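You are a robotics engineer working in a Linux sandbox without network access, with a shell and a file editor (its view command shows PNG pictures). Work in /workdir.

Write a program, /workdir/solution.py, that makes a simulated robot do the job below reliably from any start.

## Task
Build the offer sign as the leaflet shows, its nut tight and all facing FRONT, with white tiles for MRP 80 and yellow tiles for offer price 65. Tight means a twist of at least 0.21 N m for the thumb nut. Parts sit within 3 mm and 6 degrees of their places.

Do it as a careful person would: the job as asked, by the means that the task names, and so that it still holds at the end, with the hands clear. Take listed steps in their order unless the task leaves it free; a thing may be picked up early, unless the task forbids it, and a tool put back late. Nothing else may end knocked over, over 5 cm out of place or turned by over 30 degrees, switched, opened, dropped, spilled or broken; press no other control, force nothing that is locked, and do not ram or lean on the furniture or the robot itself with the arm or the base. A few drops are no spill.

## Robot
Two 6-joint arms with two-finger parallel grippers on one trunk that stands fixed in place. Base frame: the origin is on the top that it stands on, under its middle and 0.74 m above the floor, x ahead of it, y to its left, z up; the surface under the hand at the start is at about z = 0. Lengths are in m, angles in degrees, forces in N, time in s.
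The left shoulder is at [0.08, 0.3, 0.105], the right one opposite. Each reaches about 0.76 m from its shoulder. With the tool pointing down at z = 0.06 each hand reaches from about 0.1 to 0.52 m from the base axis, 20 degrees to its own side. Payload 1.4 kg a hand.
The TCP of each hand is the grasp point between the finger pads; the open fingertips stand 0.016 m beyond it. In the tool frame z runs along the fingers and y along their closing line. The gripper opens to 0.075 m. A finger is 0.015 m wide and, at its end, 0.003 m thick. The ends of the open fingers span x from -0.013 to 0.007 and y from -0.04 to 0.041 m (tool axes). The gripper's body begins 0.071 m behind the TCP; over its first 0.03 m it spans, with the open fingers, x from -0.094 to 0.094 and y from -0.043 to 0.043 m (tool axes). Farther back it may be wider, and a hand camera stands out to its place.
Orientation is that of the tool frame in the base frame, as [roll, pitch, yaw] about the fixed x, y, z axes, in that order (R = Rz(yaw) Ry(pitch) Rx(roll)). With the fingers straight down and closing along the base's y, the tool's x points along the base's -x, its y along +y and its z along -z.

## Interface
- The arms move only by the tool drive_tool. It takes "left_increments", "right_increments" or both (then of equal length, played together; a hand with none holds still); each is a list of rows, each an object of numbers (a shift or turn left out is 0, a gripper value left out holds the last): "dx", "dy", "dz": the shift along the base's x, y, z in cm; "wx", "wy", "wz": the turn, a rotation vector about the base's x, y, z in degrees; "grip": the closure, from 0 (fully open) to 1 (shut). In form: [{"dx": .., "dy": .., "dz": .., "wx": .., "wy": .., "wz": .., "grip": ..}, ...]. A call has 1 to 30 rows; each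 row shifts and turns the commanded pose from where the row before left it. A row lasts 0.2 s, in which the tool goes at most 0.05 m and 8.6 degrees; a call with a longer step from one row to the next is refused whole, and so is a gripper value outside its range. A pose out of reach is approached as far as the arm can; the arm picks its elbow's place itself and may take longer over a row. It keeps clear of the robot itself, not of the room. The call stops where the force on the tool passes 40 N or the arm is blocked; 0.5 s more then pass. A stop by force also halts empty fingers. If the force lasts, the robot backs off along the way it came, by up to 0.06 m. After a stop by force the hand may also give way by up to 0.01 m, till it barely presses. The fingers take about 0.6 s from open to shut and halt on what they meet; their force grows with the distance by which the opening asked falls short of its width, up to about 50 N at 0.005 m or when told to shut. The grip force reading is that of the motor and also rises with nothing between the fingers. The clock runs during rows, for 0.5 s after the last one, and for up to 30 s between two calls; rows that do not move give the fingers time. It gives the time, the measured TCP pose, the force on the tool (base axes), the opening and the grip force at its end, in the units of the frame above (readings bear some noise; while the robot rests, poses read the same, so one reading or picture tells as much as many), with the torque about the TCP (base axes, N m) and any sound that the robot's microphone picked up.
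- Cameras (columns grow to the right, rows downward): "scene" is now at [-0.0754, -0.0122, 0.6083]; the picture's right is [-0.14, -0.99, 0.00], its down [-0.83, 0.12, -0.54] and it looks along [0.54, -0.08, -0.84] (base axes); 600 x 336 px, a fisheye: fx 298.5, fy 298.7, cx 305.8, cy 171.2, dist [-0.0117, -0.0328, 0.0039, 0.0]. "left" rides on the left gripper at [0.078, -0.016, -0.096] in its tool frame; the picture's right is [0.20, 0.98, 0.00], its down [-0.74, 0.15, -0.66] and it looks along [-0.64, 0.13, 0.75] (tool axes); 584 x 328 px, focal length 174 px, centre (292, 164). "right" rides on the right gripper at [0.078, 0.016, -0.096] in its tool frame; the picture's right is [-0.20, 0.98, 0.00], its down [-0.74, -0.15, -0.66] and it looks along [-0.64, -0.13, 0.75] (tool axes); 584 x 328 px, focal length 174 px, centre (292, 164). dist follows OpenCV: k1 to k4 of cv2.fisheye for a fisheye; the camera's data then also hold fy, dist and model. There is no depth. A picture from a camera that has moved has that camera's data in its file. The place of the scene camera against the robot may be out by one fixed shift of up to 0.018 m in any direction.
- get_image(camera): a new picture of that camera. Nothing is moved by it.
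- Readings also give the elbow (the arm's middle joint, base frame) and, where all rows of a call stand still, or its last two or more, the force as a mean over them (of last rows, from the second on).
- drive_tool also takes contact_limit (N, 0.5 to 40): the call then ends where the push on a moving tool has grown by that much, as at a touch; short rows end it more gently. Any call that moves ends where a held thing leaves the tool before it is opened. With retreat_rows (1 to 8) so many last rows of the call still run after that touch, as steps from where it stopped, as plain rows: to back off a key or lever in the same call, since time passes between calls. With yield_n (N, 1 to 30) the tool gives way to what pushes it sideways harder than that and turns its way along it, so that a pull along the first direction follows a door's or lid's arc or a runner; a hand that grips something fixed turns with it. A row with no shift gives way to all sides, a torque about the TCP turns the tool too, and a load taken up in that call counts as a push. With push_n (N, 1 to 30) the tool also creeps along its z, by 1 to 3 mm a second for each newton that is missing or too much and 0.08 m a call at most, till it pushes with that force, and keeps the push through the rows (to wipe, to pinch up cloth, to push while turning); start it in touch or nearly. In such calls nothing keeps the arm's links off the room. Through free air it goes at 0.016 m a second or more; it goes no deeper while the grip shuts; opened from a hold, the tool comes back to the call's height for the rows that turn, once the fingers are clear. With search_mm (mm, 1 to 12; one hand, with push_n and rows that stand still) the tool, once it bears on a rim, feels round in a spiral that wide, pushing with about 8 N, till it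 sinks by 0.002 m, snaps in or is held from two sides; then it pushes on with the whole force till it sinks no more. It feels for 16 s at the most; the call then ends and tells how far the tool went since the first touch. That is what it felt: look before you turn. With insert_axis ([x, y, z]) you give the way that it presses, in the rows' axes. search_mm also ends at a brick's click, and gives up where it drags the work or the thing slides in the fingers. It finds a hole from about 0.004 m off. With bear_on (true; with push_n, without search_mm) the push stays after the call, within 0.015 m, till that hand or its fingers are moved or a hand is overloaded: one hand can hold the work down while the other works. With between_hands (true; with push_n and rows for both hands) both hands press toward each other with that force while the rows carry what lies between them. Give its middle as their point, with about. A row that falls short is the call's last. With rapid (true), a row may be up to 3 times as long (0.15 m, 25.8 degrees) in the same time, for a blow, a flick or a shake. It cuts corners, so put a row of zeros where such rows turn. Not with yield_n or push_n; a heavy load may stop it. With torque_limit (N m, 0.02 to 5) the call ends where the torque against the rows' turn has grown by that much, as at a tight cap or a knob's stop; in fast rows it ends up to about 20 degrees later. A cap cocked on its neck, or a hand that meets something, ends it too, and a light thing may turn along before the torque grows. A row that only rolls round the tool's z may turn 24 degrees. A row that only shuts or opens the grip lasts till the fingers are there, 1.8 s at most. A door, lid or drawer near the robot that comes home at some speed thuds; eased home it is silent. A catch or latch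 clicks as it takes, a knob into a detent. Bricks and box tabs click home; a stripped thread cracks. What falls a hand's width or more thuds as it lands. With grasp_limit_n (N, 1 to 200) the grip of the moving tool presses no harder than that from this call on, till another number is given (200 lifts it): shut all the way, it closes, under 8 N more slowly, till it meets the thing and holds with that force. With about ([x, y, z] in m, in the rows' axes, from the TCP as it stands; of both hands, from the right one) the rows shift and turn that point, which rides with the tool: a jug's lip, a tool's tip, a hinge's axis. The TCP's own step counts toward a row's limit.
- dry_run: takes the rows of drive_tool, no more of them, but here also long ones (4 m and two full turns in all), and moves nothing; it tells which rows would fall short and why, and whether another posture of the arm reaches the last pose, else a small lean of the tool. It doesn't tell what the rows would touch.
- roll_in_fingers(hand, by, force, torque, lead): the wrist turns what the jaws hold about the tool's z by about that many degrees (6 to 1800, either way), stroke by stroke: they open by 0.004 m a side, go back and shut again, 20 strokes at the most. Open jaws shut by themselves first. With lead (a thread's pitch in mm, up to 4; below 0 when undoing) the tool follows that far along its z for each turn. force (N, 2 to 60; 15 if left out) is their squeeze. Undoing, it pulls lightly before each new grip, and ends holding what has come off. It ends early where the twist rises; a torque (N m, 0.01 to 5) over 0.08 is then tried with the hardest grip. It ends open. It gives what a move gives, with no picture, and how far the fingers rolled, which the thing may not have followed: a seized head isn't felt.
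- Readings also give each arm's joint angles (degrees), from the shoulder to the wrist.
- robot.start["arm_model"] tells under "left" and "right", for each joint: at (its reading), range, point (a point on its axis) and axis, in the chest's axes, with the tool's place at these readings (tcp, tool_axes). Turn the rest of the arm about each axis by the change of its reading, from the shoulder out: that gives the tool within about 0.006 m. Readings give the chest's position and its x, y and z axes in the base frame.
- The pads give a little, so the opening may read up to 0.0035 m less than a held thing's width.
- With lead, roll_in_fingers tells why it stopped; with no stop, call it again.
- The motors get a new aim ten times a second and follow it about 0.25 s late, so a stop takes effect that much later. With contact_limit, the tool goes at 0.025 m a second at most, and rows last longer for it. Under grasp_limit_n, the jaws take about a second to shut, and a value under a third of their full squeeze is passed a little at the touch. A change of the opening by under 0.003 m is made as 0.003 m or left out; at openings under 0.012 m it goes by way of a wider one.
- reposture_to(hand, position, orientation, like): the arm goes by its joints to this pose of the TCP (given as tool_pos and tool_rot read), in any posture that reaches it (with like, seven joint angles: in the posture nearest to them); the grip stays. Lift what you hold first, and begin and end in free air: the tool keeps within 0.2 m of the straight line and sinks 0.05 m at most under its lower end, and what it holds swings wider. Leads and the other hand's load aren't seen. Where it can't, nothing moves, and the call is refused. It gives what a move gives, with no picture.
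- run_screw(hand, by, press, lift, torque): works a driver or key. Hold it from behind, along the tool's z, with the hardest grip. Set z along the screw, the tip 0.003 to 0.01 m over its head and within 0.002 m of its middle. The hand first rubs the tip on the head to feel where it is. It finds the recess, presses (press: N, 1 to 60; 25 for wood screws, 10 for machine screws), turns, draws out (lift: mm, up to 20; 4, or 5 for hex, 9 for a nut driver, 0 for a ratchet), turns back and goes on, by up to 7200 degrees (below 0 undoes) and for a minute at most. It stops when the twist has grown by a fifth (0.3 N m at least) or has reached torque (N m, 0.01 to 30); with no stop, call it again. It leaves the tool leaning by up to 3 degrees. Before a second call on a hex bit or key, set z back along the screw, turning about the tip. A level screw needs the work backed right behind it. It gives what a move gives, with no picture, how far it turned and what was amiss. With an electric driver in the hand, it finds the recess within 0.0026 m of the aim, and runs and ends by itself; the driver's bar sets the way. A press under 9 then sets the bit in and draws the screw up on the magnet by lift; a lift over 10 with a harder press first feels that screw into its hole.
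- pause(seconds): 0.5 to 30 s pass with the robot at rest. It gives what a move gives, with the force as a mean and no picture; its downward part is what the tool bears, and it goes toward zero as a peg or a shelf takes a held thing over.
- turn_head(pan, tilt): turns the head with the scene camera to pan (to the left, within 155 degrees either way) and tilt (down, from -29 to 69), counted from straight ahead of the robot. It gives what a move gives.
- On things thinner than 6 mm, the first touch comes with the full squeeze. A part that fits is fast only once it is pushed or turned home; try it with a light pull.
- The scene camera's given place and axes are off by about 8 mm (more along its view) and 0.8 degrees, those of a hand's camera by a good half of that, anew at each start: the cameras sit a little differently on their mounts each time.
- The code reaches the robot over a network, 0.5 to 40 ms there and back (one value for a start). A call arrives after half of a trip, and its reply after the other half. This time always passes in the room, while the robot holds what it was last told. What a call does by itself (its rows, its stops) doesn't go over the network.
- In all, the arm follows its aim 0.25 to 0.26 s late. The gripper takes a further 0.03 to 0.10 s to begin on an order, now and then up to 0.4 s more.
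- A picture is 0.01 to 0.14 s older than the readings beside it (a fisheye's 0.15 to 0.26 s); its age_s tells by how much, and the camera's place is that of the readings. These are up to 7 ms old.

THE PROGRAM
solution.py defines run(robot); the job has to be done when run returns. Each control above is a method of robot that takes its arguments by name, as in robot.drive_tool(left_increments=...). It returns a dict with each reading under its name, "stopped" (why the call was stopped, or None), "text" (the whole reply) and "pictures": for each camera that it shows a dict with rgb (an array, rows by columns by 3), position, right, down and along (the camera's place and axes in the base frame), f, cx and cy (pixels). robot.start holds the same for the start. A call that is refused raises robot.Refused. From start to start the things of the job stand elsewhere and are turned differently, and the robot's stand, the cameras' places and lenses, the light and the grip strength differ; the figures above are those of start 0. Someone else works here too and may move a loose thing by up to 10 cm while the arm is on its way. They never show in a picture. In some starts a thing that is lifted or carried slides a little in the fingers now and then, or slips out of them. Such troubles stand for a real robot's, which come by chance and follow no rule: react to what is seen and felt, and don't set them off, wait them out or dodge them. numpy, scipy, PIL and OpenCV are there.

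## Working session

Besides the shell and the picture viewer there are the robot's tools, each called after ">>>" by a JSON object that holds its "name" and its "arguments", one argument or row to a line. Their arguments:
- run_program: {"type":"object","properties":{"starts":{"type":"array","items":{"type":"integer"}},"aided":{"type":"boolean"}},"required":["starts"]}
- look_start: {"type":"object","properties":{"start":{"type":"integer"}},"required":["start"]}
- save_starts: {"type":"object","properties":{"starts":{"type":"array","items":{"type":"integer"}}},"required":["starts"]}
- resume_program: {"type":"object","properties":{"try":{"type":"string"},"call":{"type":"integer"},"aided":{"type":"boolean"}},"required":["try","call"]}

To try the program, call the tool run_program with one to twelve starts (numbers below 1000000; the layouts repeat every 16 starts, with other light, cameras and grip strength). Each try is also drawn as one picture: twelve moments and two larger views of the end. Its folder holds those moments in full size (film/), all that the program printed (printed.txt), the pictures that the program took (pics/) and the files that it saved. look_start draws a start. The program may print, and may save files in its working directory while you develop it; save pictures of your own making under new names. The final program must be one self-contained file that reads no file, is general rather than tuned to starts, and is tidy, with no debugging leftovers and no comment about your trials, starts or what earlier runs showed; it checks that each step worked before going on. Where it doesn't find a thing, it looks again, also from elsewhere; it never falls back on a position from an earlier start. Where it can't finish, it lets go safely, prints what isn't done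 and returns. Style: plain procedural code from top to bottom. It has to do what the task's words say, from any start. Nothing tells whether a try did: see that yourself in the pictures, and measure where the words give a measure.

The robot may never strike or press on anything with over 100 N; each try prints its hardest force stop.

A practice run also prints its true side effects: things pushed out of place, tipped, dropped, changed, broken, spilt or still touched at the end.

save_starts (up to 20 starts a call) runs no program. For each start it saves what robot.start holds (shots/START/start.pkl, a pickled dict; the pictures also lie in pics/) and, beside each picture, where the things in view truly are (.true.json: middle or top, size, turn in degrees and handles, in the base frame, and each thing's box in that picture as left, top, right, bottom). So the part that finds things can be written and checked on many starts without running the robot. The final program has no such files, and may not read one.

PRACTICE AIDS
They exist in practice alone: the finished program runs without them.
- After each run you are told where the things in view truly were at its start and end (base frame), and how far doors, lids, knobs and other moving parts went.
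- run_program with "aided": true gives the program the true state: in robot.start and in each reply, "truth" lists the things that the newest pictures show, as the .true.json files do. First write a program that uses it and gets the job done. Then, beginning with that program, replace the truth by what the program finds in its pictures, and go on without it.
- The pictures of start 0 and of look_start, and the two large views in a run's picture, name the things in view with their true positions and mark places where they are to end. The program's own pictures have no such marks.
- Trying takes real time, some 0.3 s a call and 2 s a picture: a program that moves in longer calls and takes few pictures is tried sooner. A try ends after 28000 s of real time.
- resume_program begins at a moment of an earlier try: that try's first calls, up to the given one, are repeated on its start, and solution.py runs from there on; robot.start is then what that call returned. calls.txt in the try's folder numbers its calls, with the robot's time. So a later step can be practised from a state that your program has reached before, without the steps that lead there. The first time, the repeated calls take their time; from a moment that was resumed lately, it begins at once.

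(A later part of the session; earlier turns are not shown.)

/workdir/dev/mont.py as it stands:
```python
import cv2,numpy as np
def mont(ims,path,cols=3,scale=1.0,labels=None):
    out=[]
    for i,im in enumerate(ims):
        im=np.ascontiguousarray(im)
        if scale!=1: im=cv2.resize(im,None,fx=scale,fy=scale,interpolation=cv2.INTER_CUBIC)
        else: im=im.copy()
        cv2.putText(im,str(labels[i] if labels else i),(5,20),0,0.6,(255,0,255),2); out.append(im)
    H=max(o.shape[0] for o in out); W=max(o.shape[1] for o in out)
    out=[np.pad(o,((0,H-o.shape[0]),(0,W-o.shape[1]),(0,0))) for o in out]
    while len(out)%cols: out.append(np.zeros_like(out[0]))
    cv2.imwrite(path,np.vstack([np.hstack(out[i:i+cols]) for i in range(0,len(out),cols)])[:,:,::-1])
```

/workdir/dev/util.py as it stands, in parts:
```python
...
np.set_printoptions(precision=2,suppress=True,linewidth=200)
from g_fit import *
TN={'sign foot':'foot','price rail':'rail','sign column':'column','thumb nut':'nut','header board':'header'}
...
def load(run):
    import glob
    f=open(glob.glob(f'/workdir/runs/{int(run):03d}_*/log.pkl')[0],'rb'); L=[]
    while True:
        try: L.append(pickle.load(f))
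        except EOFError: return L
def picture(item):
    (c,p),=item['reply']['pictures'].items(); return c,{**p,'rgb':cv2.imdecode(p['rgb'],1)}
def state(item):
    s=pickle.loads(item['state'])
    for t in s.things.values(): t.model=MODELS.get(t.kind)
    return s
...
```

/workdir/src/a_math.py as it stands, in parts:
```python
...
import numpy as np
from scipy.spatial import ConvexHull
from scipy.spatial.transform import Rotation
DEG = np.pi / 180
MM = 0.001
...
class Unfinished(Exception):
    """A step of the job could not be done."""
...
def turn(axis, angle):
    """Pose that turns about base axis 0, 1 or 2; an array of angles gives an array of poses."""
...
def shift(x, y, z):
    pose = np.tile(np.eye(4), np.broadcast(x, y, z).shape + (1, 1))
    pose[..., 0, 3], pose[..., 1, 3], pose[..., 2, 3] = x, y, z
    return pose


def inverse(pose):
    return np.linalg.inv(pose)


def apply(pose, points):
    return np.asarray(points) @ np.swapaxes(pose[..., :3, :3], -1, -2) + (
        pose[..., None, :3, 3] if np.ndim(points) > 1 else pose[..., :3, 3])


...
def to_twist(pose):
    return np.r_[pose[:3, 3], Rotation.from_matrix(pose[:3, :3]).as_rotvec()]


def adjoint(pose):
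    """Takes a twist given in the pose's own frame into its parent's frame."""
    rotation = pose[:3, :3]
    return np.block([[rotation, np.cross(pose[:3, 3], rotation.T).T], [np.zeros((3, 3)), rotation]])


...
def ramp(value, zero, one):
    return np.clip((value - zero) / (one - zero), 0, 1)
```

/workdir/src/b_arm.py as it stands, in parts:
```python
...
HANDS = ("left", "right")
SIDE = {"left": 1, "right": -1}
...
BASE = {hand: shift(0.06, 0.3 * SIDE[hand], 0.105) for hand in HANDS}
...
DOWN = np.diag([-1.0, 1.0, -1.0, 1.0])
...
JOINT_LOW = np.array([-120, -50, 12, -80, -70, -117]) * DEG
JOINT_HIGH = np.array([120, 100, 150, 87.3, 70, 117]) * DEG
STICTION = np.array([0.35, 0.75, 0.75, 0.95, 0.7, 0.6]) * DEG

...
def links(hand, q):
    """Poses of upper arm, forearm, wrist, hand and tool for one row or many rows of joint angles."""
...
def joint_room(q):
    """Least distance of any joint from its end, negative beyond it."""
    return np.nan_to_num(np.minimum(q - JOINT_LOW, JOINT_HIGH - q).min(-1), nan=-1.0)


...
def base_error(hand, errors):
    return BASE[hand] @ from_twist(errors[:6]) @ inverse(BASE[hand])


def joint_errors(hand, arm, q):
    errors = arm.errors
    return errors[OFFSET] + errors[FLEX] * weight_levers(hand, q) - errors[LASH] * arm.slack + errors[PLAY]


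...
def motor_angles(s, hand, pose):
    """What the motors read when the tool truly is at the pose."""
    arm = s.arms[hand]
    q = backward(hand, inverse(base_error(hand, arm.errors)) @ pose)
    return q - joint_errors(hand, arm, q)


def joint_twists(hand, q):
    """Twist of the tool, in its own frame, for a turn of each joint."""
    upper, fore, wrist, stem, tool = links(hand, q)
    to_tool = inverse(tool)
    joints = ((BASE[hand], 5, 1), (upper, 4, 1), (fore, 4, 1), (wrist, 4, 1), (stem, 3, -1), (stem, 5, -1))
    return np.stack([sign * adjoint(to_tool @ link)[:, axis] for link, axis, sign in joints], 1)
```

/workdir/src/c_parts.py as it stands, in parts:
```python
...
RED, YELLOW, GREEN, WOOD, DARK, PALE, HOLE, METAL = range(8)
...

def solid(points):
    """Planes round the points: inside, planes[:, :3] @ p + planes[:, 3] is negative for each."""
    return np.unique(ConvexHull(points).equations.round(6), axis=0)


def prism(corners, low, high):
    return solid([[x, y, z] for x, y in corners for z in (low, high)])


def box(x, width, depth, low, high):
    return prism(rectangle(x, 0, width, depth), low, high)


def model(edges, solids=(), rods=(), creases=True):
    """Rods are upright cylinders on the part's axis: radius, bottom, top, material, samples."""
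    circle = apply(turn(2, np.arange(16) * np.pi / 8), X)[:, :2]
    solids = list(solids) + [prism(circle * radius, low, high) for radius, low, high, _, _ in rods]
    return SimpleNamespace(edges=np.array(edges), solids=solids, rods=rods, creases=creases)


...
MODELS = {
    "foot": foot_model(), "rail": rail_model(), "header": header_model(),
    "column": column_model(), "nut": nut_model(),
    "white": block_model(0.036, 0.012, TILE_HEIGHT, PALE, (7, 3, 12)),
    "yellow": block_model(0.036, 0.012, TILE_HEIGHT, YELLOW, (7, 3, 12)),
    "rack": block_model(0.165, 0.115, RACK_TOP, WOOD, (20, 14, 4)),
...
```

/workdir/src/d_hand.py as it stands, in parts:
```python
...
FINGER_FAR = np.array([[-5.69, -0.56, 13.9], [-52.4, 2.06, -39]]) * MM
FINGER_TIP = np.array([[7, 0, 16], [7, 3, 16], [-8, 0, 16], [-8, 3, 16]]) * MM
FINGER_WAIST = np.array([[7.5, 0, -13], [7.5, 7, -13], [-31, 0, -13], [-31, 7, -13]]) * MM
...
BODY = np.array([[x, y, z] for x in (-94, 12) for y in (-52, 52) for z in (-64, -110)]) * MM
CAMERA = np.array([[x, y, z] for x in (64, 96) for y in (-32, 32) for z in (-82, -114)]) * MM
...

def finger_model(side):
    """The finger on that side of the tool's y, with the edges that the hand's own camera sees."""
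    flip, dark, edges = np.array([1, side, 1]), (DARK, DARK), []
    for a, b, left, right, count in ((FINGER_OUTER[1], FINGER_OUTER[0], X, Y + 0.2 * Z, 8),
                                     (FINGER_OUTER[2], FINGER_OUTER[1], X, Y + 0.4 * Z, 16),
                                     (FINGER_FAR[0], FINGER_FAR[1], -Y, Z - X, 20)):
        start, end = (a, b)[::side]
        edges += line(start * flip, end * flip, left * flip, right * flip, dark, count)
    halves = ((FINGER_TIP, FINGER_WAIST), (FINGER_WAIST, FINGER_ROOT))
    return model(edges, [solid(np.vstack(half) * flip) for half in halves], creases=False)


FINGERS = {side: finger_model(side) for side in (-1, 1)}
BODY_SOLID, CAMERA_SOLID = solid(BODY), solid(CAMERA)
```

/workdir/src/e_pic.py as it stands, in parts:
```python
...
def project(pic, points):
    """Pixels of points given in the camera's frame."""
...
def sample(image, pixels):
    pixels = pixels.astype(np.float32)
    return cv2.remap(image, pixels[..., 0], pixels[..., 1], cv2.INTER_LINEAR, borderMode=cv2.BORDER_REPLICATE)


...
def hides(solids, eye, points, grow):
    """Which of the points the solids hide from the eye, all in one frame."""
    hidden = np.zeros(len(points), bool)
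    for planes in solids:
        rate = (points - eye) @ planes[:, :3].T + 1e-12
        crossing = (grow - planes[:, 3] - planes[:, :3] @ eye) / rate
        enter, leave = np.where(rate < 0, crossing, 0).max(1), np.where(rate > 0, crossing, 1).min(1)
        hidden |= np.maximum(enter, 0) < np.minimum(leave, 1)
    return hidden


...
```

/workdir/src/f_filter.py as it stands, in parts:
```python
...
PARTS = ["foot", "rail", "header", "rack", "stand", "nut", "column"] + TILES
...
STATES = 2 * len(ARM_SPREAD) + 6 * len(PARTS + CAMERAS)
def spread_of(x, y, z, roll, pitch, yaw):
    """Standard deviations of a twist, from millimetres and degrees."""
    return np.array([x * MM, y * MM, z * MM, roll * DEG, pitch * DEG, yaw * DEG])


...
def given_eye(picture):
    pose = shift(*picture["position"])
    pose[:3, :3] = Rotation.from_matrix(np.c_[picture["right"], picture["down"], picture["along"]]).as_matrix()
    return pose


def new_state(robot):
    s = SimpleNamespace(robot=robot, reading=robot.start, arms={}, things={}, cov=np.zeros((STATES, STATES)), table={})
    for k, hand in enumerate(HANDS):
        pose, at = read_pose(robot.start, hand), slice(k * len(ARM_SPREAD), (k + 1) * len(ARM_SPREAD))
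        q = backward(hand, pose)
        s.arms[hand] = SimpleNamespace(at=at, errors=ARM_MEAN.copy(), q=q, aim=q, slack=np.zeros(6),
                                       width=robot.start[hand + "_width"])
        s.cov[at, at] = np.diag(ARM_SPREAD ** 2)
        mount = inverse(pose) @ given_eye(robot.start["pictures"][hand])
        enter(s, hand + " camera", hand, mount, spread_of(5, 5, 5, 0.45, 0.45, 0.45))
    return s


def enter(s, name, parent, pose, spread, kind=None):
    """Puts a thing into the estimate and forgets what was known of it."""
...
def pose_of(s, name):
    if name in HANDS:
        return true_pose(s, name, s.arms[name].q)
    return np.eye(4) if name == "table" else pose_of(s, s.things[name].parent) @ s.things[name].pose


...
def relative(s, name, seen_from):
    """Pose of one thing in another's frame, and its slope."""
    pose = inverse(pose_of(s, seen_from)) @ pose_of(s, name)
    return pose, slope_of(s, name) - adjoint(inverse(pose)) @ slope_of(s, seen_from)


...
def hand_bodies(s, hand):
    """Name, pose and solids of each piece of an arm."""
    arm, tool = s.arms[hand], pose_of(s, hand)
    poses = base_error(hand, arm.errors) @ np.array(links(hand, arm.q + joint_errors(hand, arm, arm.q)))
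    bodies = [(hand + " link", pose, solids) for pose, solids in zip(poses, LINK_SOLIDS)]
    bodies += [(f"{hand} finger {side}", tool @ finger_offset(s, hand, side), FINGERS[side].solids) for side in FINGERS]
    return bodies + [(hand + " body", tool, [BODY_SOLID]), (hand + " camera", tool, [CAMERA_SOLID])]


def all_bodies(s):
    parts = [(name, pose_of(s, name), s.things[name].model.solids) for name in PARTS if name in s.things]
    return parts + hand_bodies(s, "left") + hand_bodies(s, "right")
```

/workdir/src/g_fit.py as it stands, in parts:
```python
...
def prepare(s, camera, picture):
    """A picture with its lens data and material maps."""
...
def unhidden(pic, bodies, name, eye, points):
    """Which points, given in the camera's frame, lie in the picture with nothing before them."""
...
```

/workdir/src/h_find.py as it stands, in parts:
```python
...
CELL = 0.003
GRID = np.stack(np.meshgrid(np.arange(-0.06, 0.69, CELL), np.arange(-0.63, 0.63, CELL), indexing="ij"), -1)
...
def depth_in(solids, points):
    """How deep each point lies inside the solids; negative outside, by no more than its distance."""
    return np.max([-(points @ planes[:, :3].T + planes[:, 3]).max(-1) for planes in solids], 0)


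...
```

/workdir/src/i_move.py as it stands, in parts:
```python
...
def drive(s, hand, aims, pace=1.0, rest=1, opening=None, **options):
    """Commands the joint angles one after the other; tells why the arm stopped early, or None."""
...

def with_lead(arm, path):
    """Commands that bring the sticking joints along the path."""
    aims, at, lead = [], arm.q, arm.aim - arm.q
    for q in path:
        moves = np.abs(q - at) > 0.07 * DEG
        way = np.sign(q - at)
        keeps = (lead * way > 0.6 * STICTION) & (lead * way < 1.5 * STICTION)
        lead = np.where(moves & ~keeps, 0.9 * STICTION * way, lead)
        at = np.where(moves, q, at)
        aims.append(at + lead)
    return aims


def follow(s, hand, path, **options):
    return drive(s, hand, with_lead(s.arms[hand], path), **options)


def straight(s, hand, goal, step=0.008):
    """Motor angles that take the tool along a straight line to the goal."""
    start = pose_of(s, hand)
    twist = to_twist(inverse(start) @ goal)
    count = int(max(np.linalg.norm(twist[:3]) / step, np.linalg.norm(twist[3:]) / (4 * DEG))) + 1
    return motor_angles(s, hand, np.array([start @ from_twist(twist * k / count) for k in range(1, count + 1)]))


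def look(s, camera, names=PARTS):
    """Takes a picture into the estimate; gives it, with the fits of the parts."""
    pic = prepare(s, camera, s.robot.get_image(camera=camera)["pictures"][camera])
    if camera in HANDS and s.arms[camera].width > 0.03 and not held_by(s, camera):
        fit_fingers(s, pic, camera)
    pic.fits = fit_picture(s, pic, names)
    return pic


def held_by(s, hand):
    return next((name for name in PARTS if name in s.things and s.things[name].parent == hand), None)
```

View /workdir/v/a.png

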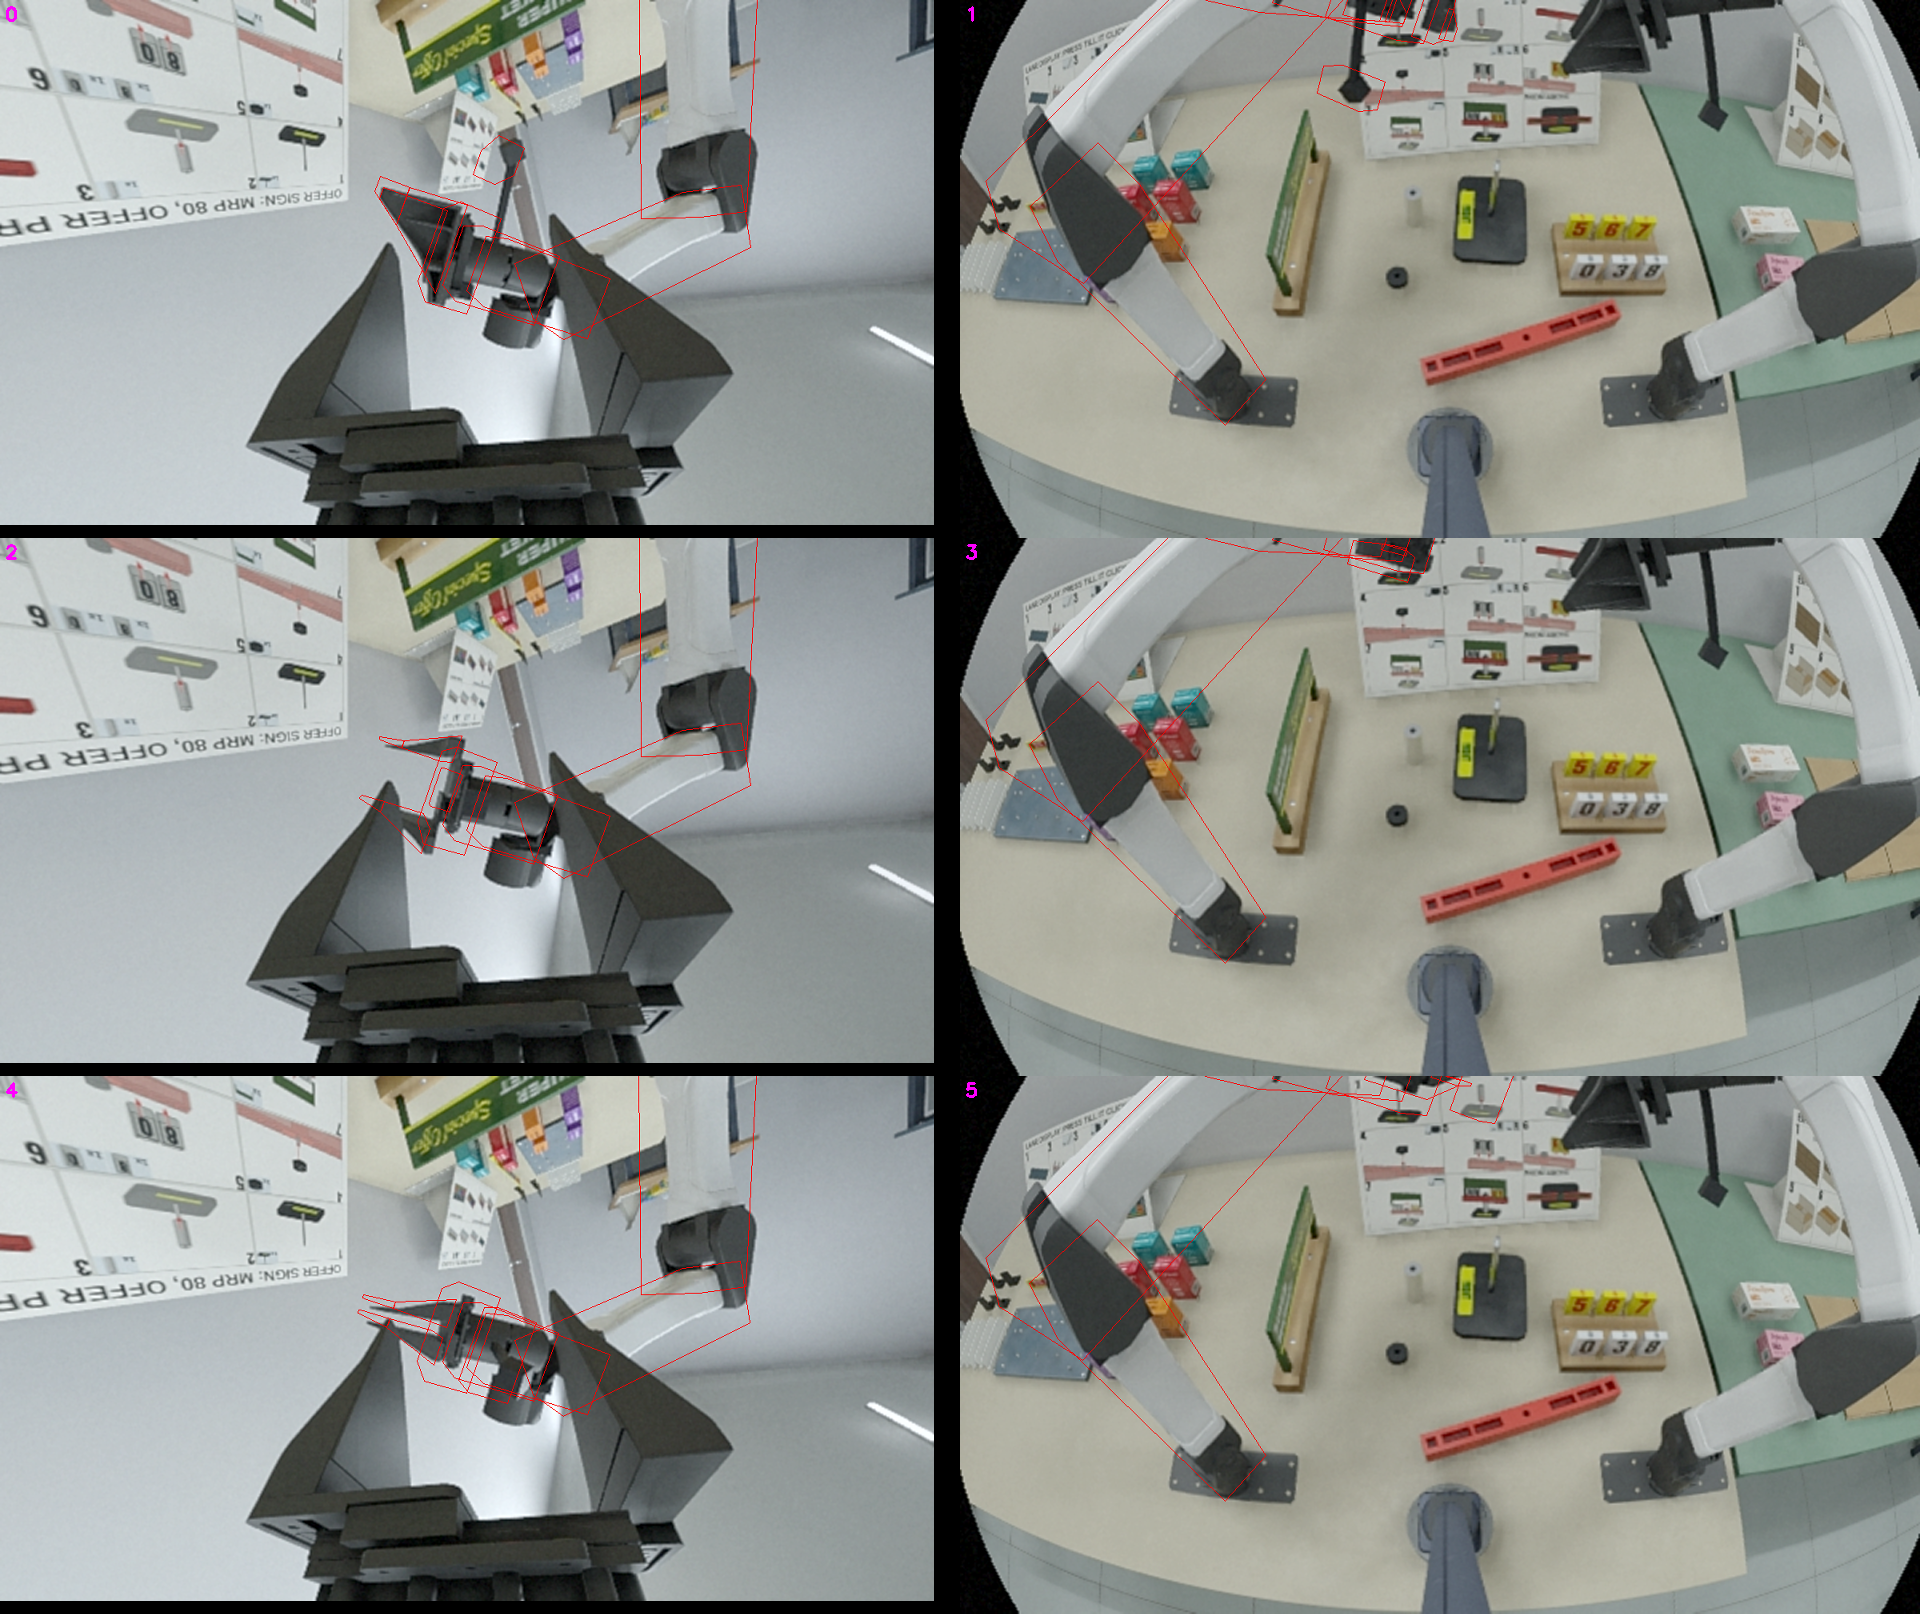

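```bash
cd /workdir/src; python - <<'E'
t=open('c_parts.py').read()
a=t.index("def solid("); b=t.index("def prism")
t=t[:a]+'''def solid(corners):
    """Convex body round the corners: inside, planes[:, :3] @ p + planes[:, 3] is negative for each plane."""
    return SimpleNamespace(corners=np.array(corners), planes=np.unique(ConvexHull(corners).equations.round(6), axis=0))


'''+t[b:]
t=t.replace('''def model(edges''','''def cylinder(radius, low, high):
    return prism(apply(turn(2, np.arange(16) * np.pi / 8), radius * X)[:, :2], low, high)


def model(edges''')
t=t.replace('''    circle = apply(turn(2, np.arange(16) * np.pi / 8), X)[:, :2]
    solids = list(solids) + [prism(circle * radius, low, high) for radius, low, high, _, _ in rods]
''','''    solids = list(solids) + [cylinder(*rod[:3]) for rod in rods]
''')
open('c_parts.py','w').write(t)
t=open('e_pic.py').read()
t=t.replace("    for planes in solids:\n","    for planes in (body.planes for body in solids):\n")
open('e_pic.py','w').write(t)
t=open('h_find.py').read()
t=t.replace("[-(points @ planes[:, :3].T + planes[:, 3]).max(-1) for planes in solids]","[-(points @ body.planes[:, :3].T + body.planes[:, 3]).max(-1) for body in solids]")
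open('h_find.py','w').write(t)
t=open('d_hand.py').read()
a=t.index("BODY = "); b=t.index("def finger_model")
t=t[:a]+'''BODY = solid([[x, y, z] for x in (-0.094, 0.008) for y in (-0.05, 0.05) for z in (-0.066, -0.1)])
LINK_SOLIDS = ([box(0, 0.075, 0.085, -0.045, 0.3)], [box(0.125, 0.31, 0.07, 0.0, 0.095)],
               [box(0, 0.07, 0.07, -0.07, 0.035), box(0.027, 0.122, 0.066, -0.107, -0.04)],
               [cylinder(0.034, -0.07, 0.02)])
MOUNTINGS = [("pole", np.eye(4), [cylinder(0.056, 0, 0.05), box(-0.005, 0.07, 0.07, 0, 0.5)])] + [
    ("base", BASE[hand], [cylinder(0.045, -0.105, 0), box(0, 0.08, 0.21, -0.105, -0.095)]) for hand in HANDS]


def camera_solids(hand):
    """The hand's camera and the stalk that it sits on."""
    middle = np.array([0.083, -0.017 * SIDE[hand], -0.102])
    cube = np.array([[x, y, z] for x in (-1, 1) for y in (-1, 1) for z in (-1, 1)])
    return [solid(middle + 0.02 * cube), solid(np.vstack([middle + 0.007 * cube, [-0.02, 0, -0.125] + 0.007 * cube]))]


'''+t[b:]
t=t.replace("BODY_SOLID, CAMERA_SOLID = solid(BODY), solid(CAMERA)","CAMERA_SOLIDS = {hand: camera_solids(hand) for hand in HANDS}")
t=t.replace("FINGER_TIP = np.array([[7, 0, 16], [7, 3, 16], [-8, 0, 16], [-8, 3, 16]]) * MM","FINGER_TIP = np.array([[7, 0, 16], [7, 3, 16], [-7, 0, 16], [-7, 3, 16]]) * MM")
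open('d_hand.py','w').write(t)
t=open('f_filter.py').read()
t=t.replace("[BODY_SOLID]","[BODY]").replace("[CAMERA_SOLID]","CAMERA_SOLIDS[hand]")
t=t.replace('''    return parts + hand_bodies(s, "left") + hand_bodies(s, "right")''','''    return parts + hand_bodies(s, "left") + hand_bodies(s, "right") + MOUNTINGS''')
t=t.replace('''cov=np.zeros((STATES, STATES)), table={})''','''cov=np.zeros((STATES, STATES)),
                        table={}, clutter=None)''')
t=t.replace('''slack=np.zeros(6),
''','''slack=np.zeros(6),
                                       sticks=np.array([-STICTION, STICTION]),
''')
open('f_filter.py','w').write(t)
t=open('b_arm.py').read()
t=t.replace("STICTION = np.array([0.35, 0.75, 0.75, 0.95, 0.7, 0.6]) * DEG","STICTION = np.array([0.33, 0.8, 0.72, 0.8, 0.52, 0.48]) * DEG")
open('b_arm.py','w').write(t)
t=open('a_math.py').read()
t=t.replace("from scipy.spatial import ConvexHull","from scipy import ndimage\nfrom scipy.spatial import ConvexHull")
open('a_math.py','w').write(t)
E
cd ../dev; cat > t6.py <<'E'
from util import *
from h_find import *
import glob,json
VOX=0.01
def clutter(s,pic):
    eye=pose_of(s,pic.camera)
    colours=cv2.GaussianBlur(pic.rgb,(0,0),1)/pic.table
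    light=colours.mean(-1); 
    tint=colours/light[...,None]
    odd=(np.abs(tint[...,0]-tint[...,2])>0.07)|(np.abs(tint[...,1]-1)>0.04)|(light<0.55)|(light>1.25)
    return odd,tint,light
ims=[]
for run in (7,9):
    it=[i for i in load(run) if i['name']=='get_image' and 'scene' in i['reply']['pictures']][0]
    c,p=picture(it); s=state(it); s.clutter=None; enter(s,'scene camera','table',given_eye(p),spread_of(10,10,14,.8,.8,.8)); pic=prepare(s,c,p)
    odd,tint,light=clutter(s,pic)
    ims+=[p['rgb'],np.dstack([odd*255]*3).astype(np.uint8),np.clip(128+(tint-1)*800,0,255).astype(np.uint8)]
for st in (1,4,6,11):
    start=pickle.load(open(f'../shots/{st}/start.pkl','rb')); s=new_state(SimpleNamespace(start=start)); p=start['pictures']['scene']
    enter(s,'scene camera','table',given_eye(p),spread_of(10,10,14,.8,.8,.8)); pic=prepare(s,'scene',p); odd,tint,light=clutter(s,pic)
    ims+=[p['rgb'],np.dstack([odd*255]*3).astype(np.uint8),np.clip(128+(tint-1)*800,0,255).astype(np.uint8)]
mont(ims,'../v/a.png',cols=3,scale=.9)
E
python t6.py
```

```text
(no output)
```

View /workdir/v/a.png

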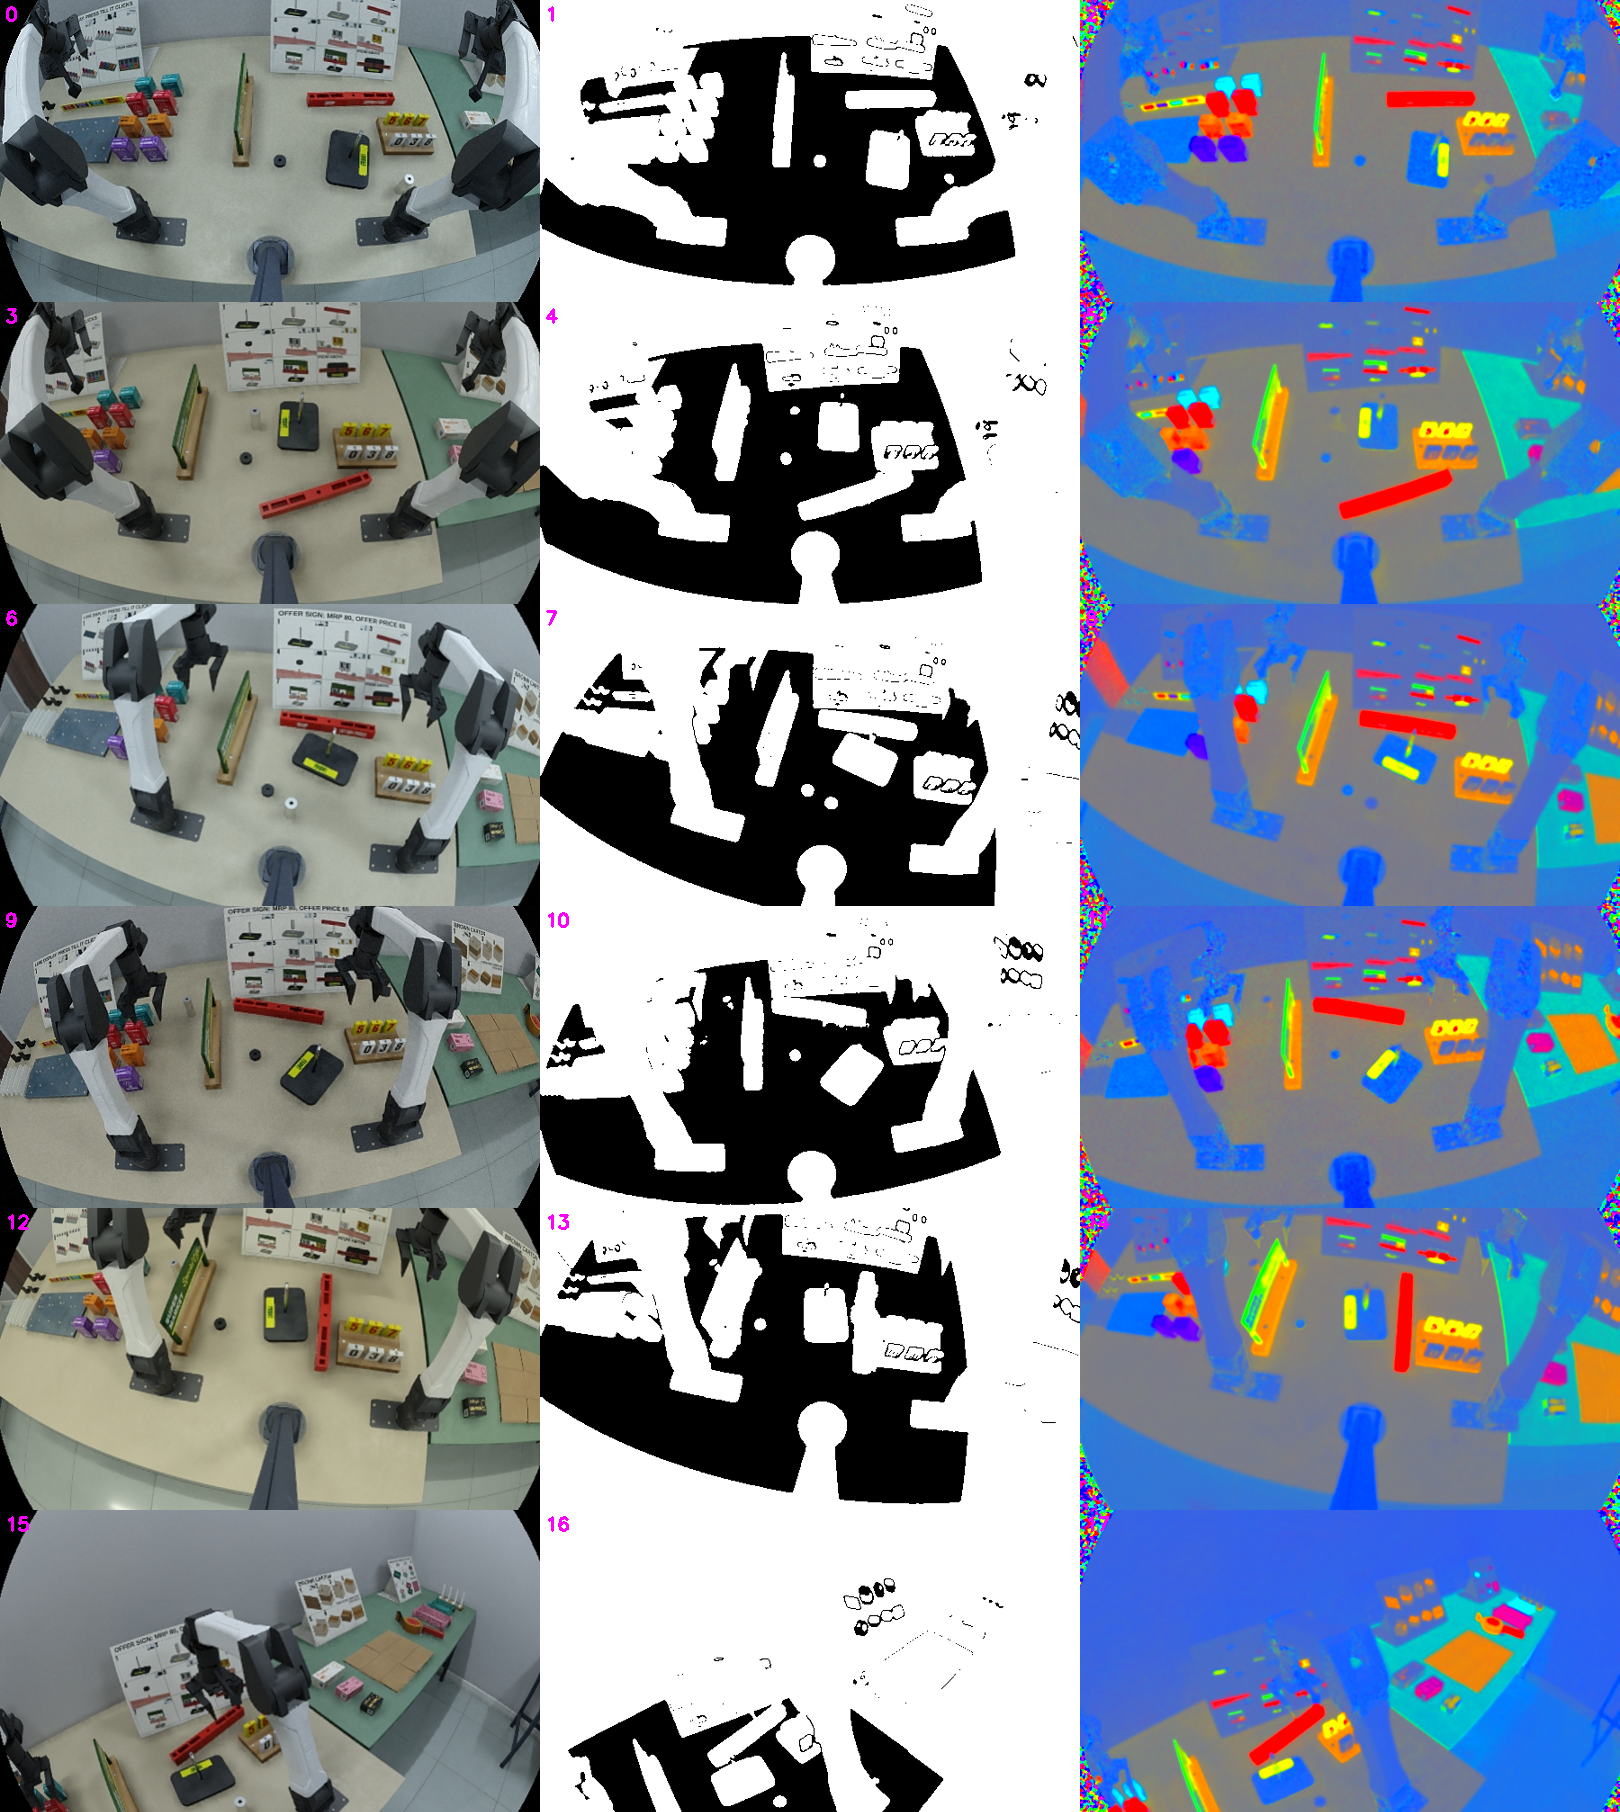

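```bash
cd /workdir/src; cat >> h_find.py <<'E'


def map_clutter(s, pic):
    """Distance field of all that stands about and is no part of the job: pale cards lean back, the rest is cartons."""
    eye = pose_of(s, pic.camera)
    colours = cv2.GaussianBlur(pic.rgb, (0, 0), 1) / pic.table
    light = colours.mean(-1) + 1e-3
    tinted = (np.abs(colours[..., 0] - colours[..., 2]) > 0.1 * light) | (np.abs(colours[..., 1] - light) > 0.05 * light)
    cards = cv2.morphologyEx(cv2.medianBlur(pic.maps[..., PALE].copy(), 5), cv2.MORPH_CLOSE, np.ones((15, 15)))
    points = apply(inverse(eye), np.concatenate([GRID[::2, ::2], 0 * GRID[::2, ::2, :1]], -1))
    pixels = project(pic, points)
    shows = unhidden(pic, all_bodies(s), None, eye, points.reshape(-1, 3)).reshape(points.shape[:2])
    taken = sample((tinted | (light < 0.5)).astype(np.float32), pixels) > 0.5
    taken = ndimage.binary_opening(taken & ndimage.binary_erosion(shows, iterations=2), np.ones((3, 3)))
    leaning = np.minimum(2.8 * 2 * CELL * (ndimage.distance_transform_edt(taken) + 1), 0.28)
    heights = taken * np.where(ndimage.binary_dilation(sample(cards, pixels) > 0.5, iterations=2), leaning, 0.09)
    s.clutter = 2 * CELL * (ndimage.distance_transform_edt(heights[..., None] <= np.arange(60) * 2 * CELL) - 0.5)
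E
cat > j_plan.py <<'E'
from i_move import *
# ---------------------------------------------------------------- room to move

AMPLE = 0.025  # a clearance beyond this counts for nothing more


def skin(solids, spacing):
    """Points spread over the surfaces of the solids."""
    points = []
    for body in solids:
        for a, b, c in body.corners[ConvexHull(body.corners).simplices]:
            count = int(3 * max(np.linalg.norm(b - a), np.linalg.norm(c - a), np.linalg.norm(c - b)) / spacing) + 1
            u, v = np.tril_indices(count + 1)
            points.append(a + np.outer(count - u, b - a) / count + np.outer(v, c - a) / count)
    corners = [body.corners for body in solids]
    points, kept = np.vstack(corners + points), []
    while len(points):
        kept.append(points[0])
        points = points[np.linalg.norm(points - points[0], axis=1) > 0.75 * spacing]
    return np.array(kept)


FINGER_SKIN = np.vstack([FINGER_TIP, skin(FINGERS[1].solids, 0.012)])
HAND_SKINS = {hand: skin([BODY] + CAMERA_SOLIDS[hand], 0.016) for hand in HANDS}
LINK_SKINS = [skin(solids, spacing) for solids, spacing in zip(LINK_SOLIDS, (0.05, 0.045, 0.028, 0.03))]
PART_SKINS = {kind: skin(part.solids, 0.014) for kind, part in MODELS.items()}


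def clearance(s, bodies, points, floor=0.01):
    """Distance of each point from the bodies, the clutter and the table top, which counts as lying `floor` lower."""
    flat = points.reshape(-1, 3)
    room = np.minimum(flat[:, 2] + floor, AMPLE)
    if s.clutter is not None:
        cells = (flat - np.r_[GRID[0, 0], 0]) / (2 * CELL)
        room = np.minimum(room, ndimage.map_coordinates(s.clutter, cells.T, order=1, mode="nearest"))
    x, y, z = np.ascontiguousarray(flat.T)
    for _, pose, solids in bodies:
        corners = apply(pose, np.vstack([body.corners for body in solids]))
        low, high = corners.min(0) - AMPLE, corners.max(0) + AMPLE
        near = np.flatnonzero((z < high[2]) & (z > low[2]) & (y < high[1]) & (y > low[1]) & (x < high[0]) & (x > low[0]))
        if len(near):
            room[near] = np.minimum(room[near], -depth_in(solids, apply(inverse(pose), flat[near])))
    return room.reshape(points.shape[:-1])


def riders_of(s, parent):
    """The parts that move with a hand or a part."""
    direct = [name for name in PARTS if name in s.things and s.things[name].parent == parent]
    return direct + [name for rider in direct for name in riders_of(s, rider)]


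def obstacles(s, hands, without=()):
    """All bodies but these hands' own, what they hold, and the parts named."""
    skipped = list(without) + [name for hand in hands for name in riders_of(s, hand)]
    return [body for body in all_bodies(s) if not body[0].startswith(tuple(hands)) and body[0] not in skipped]


def arm_room(s, hand, q, width, bodies, load=None):
    """Least clearance of the arm at each row of motor angles; the fingertips and a load may go close by things."""
    arm = s.arms[hand]
    poses = base_error(hand, arm.errors) @ np.array(links(hand, np.nan_to_num(q + joint_errors(hand, arm, q))))
    finger = FINGER_SKIN + [0, width / 2, 0]
    points = np.vstack([finger, finger * [1, -1, 1], HAND_SKINS[hand]])
    grip = apply(poses[4], points)
    room = (clearance(s, bodies, grip) + 0.008 * ramp(points[:, 2], -0.015, 0.005)).min(-1)
    limbs = np.concatenate([apply(pose, link) for pose, link in zip(poses, LINK_SKINS)], -2)
    room = np.minimum(room, clearance(s, [body for body in bodies if body[0] != "base"], limbs).min(-1))
    if load is not None:
        load = apply(poses[4], load)
        room = np.minimum(room, clearance(s, bodies, load, 0).min(-1))
        grip = np.concatenate([grip, load], -2)
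    own = -depth_in(LINK_SOLIDS[0], apply(inverse(poses[0]), grip)).max(-1) - 0.01
    return np.where(joint_room(q) < -0.2 * DEG, -1, np.minimum(room, own))


def load_of(s, hand):
    """Points on all that the hand carries, in the tool's frame, or None."""
    points = [apply(relative(s, name, hand)[0], PART_SKINS[s.things[name].kind]) for name in riders_of(s, hand)]
    return np.vstack(points) if points else None


def within_reach(s, hand, poses, pivot=np.zeros(3)):
    """Motor angles for tool poses; where the wrist can't bend far enough, the tool leans about the pivot instead."""
    q = motor_angles(s, hand, poses)
    for _ in range(4):
        excess = np.nan_to_num(np.maximum(q[..., 3] - JOINT_HIGH[3] + 0.1 * DEG, 0))
        centre = shift(*np.moveaxis(apply(poses, pivot), -1, 0)) @ turn(2, np.nan_to_num(q[..., 0]))
        poses = centre @ turn(1, -0.7 * excess) @ inverse(centre) @ poses
        q = motor_angles(s, hand, poses)
    return q


def leg_is_clear(s, hand, a, b, ends, bodies, load):
    """Whether the straight way between two sets of angles is clear; near the trip's ends less room will do."""
    q = np.linspace(a, b, int(np.abs(b - a).max() / (2.5 * DEG)) + 2)
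    needed = np.min([0.7 * room + 0.0006 * np.abs(q - end).max(1) / DEG for end, room in ends], 0)
    return all((arm_room(s, hand, q[k::3], s.arms[hand].width, bodies, load) > np.minimum(needed[k::3], 0.02)).all()
               for k in range(min(3, len(q))))


def route(s, hand, goal):
    """Motor angles that lead to the goal clear of everything, by way of up to two postures; None if there are none."""
    start, bodies, load = s.arms[hand].q, obstacles(s, [hand]), load_of(s, hand)
    rooms = arm_room(s, hand, np.array([start, goal]), s.arms[hand].width, bodies, load)
    ends = list(zip((start, goal), np.minimum(rooms, rooms / 0.7) - 0.001))
    if leg_is_clear(s, hand, start, goal, ends, bodies, load):
        return [goal]
    random = np.random.default_rng(0)
    rise = np.array([0, -25, -25, 0, 0, 0]) * DEG
    mix, size = random.uniform(-0.1, 1.1, (400, 1)).clip(0, 1), random.uniform(0.1, 1.5, (400, 1))
    vias = start + mix * (goal - start) + size * (rise + random.normal(size=(400, 6)) * [8, 8, 12, 14, 8, 15] * DEG)
    vias = np.clip(vias, JOINT_LOW + 2 * DEG, JOINT_HIGH - 2 * DEG)
    vias = vias[arm_room(s, hand, vias, s.arms[hand].width, bodies, load) > 0.022]
    vias = vias[np.argsort(np.linalg.norm(vias - start, axis=1) + np.linalg.norm(vias - goal, axis=1))]
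    outs, ins = [], []
    for via in vias[::max(1, len(vias) // 60)]:
        leaves, arrives = (leg_is_clear(s, hand, end, via, ends, bodies, load) for end in (start, goal))
        if leaves and arrives:
            return [via, goal]
        pairs = [(via, other) for other in ins[-4:]] * leaves + [(other, via) for other in outs[-4:]] * arrives
        for first, second in pairs:
            if leg_is_clear(s, hand, first, second, ends, bodies, load):
                return [first, second, goal]
        outs, ins = outs + [via] * leaves, ins + [via] * arrives
    return None


def travel(s, hand, goal, **options):
    path = route(s, hand, goal)
    if path is None:
        raise Unfinished(f"the {hand} arm finds no clear way")
    return follow(s, hand, path, **options)
E
python - <<'E'
t=open('i_move.py').read()
a=t.index("def with_lead"); b=t.index("def follow")
t=t[:a]+'''def with_lead(arm, path):
    """Commands that bring the sticking joints along the path."""
    aims, at, lead = [], arm.q, arm.aim - arm.q
    for q in path:
        moves = np.abs(q - at) > 0.1 * DEG
        lead = np.where(moves, np.where(q > at, arm.sticks[1], arm.sticks[0]), lead)
        at = np.where(moves, q, at)
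        aims.append(at + lead)
    return aims


JOINT_SETS = np.array(list(np.ndindex(*[2] * 6)), bool)[1:]


def settle(s, hand, goal, point, tolerance, tries=10):
    """Brings a frame that rides on the tool to the goal, within a tolerance for each of its six freedoms.

    No joint can be set finer than about a tenth of a degree, so each try moves as few of them as it can.
    """
    arm, extra = s.arms[hand], np.zeros(6)
    for attempt in range(tries + 1):
        error = to_twist(inverse(pose_of(s, hand) @ point) @ goal) / tolerance
        if np.abs(error).max() < 1 or attempt == tries:
            return np.abs(error).max()
        slope = adjoint(inverse(point)) @ joint_twists(hand, arm.q) / tolerance[:, None]
        options = []
        for joints in JOINT_SETS:
            part, step = slope[:, joints], np.zeros(6)
            step[joints] = np.linalg.solve(part.T @ part + np.eye(joints.sum()) / (4 * DEG) ** 2, part.T @ error)
            step = np.clip(arm.q + step, JOINT_LOW, JOINT_HIGH + 0.3 * DEG) - arm.q
            scatter = (slope ** 2) @ (joints * (0.12 * DEG) ** 2)
            options.append((((error - slope @ step) ** 2 + scatter).sum() + 0.02 * joints.sum(), step))
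        step = min(options, key=lambda option: option[0])[1]
        before, way = arm.q, (step > 0).astype(int)
        lead = np.where(step != 0, arm.sticks[way, range(6)] + extra * (extra * step > 0), arm.sticks.mean(0))
        if drive(s, hand, [arm.q + step + lead], rest=2):
            return np.inf
        moved = (arm.q - before) * np.sign(step) > 0.13 * DEG
        arm.sticks[way, range(6)] += 0.5 * moved * np.clip(arm.aim - arm.q - arm.sticks[way, range(6)], -0.4 * DEG, 0.4 * DEG)
        extra = np.where(moved, 0, extra * (extra * step > 0) + 0.12 * DEG * np.sign(step))


'''+t[b:]
open('i_move.py','w').write(t)
E
cd ../dev; sed -i 's/^from g_fit import \*/import glob as _g,os as _o; exec("from %s import *"%_o.path.basename(sorted(_g.glob("\/workdir\/src\/[a-z]_*.py"))[-1])[:-3])/' util.py; cat > t7.py <<'E'
t0=__import__('time').time()
from util import *
print(time.time()-t0,len(FINGER_SKIN),len(HAND_SKINS['left']),[len(x) for x in LINK_SKINS],{k:len(v) for k,v in PART_SKINS.items()})
it=[i for i in load(7) if i['name']=='get_image'][1]
s=state(it); s.clutter=None
it=[i for i in load(7) if i['name']=='get_image'][0]; c,p=picture(it); 
s0=state(it); s.arms=s0.arms
pic=prepare(s,c,p); t0=time.time(); map_clutter(s,pic); print(time.time()-t0)
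H=(s.clutter<0).sum(-1)
im=np.dstack([np.clip(H*5,0,255)]*3).astype(np.uint8)[::-1,::-1]
mont([cv2.resize(im,None,fx=4,fy=4,interpolation=0),p['rgb']],'../v/a.png',cols=2)
def tool(p,head,pitch=0,roll=0): return shift(*p)@turn(2,head*DEG)@turn(1,-pitch*DEG)@turn(2,roll*DEG)@DOWN
for T in(tool([.246,-.022,.019],55),tool([.246,-.022,.019],0),tool([.246,-.022,.06],-20),tool([.45,-.243,.05],4,0,90)):
    q=motor_angles(s,'right',T); t0=time.time(); r=arm_room(s,'right',q[None],.05,obstacles(s,['right'])); print(q/DEG,r*1e3,time.time()-t0)
    if r>0: t0=time.time(); print(np.array(route(s,'right',q))/DEG,time.time()-t0)
E
python t7.py
```

```text
0.6596918106079102 126 229 [64, 70, 111, 35] {'foot': 273, 'rail': 222, 'header': 294, 'column': 43, 'nut': 19, 'white': 48, 'yellow': 48, 'rack': 370, 'stand': 282}
0.2160351276397705
[56.4  26.57 95.7  57.33 -0.51  1.49] [-5.78] 0.002689361572265625
[ 50.73  22.95 101.13  55.58  -0.52  50.82] [13.6] 0.002326488494873047
[[ 50.73  22.95 101.13  55.58  -0.52  50.82]] 0.009867429733276367
[49.44 17.63 98.74 63.28 -0.52 69.53] [25.] 0.0021071434020996094
[[49.44 17.63 98.74 63.28 -0.52 69.53]] 0.008701801300048828
[ 14.71  29.22  84.82  65.76  -0.03 -79.2 ] [15.91] 0.002225160598754883
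[[ 14.71  29.22  84.82  65.76  -0.03 -79.2 ]] 0.008693695068359375
```

View /workdir/v/a.png

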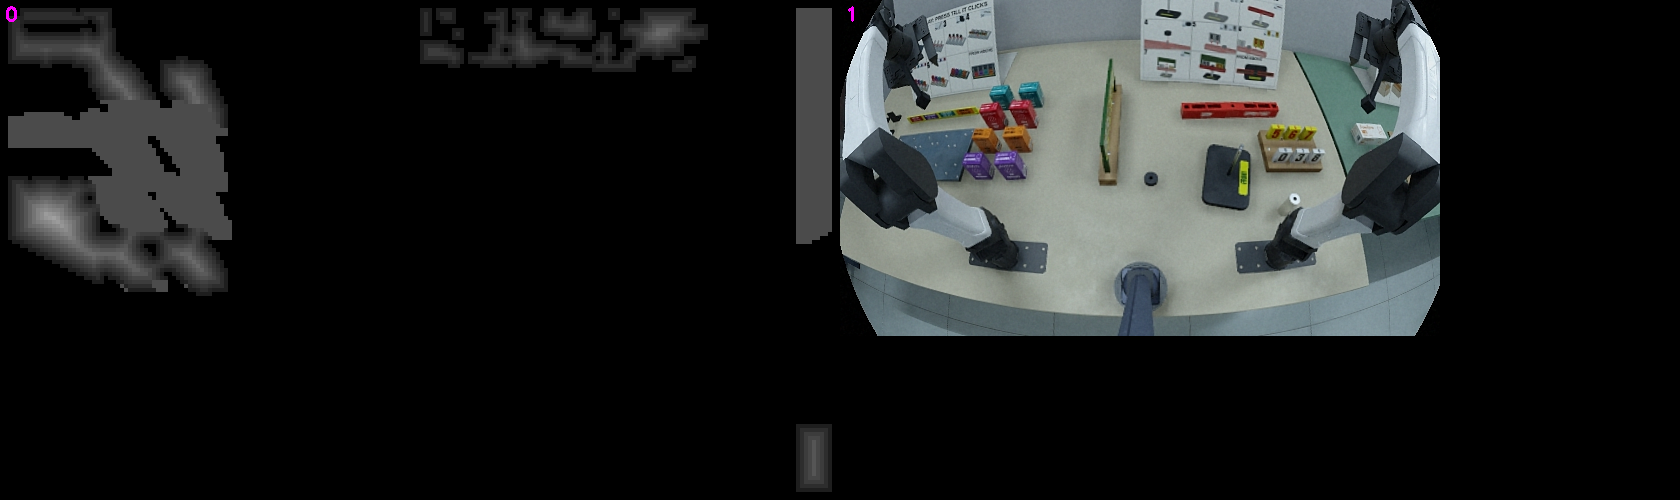

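```bash
cd /workdir/src; python - <<'E'
t=open('h_find.py').read()
a=t.index("    tinted = "); b=t.index("    points = apply(inverse(eye), np.concatenate([GRID[::2")
t=t[:a]+'''    blue, green = (colours[..., 2] - colours[..., 0]) / light, np.abs(colours[..., 1] / light - 1)
    tinted = (np.abs(blue) > 0.07) | (green > 0.045) | (light < 0.5)
    cards = (blue > 0.06) & (blue < 0.3) & (green < 0.04) & (light > 0.65)
    cards = ndimage.grey_closing(ndimage.binary_opening(cards, np.ones((4, 4))).astype(np.float32), 15)
'''+t[b:]
t=t.replace("taken = sample((tinted | (light < 0.5)).astype(np.float32), pixels) > 0.5","taken = sample(np.maximum(ndimage.grey_closing(tinted.astype(np.float32), 3), cards), pixels) > 0.5")
t=t.replace("2.8 * 2 * CELL * (ndimage.distance_transform_edt(taken) + 1), 0.28)","2.8 * 2 * CELL * (ndimage.distance_transform_edt(np.pad(taken, 1, \"edge\"))[1:-1, 1:-1] + 0.5), 0.28)")
t=t.replace("np.pad(taken, 1, \"edge\"))[1:-1, 1:-1]","taken)")
open('h_find.py','w').write(t)
E
cd ../dev; python t7.py | head -3
```

```text
0.5886564254760742 126 229 [64, 70, 111, 35] {'foot': 273, 'rail': 222, 'header': 294, 'column': 43, 'nut': 19, 'white': 48, 'yellow': 48, 'rack': 370, 'stand': 282}
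0.20923137664794922
[56.4  26.57 95.7  57.33 -0.51  1.49] [-5.78] 0.0025060176849365234
```

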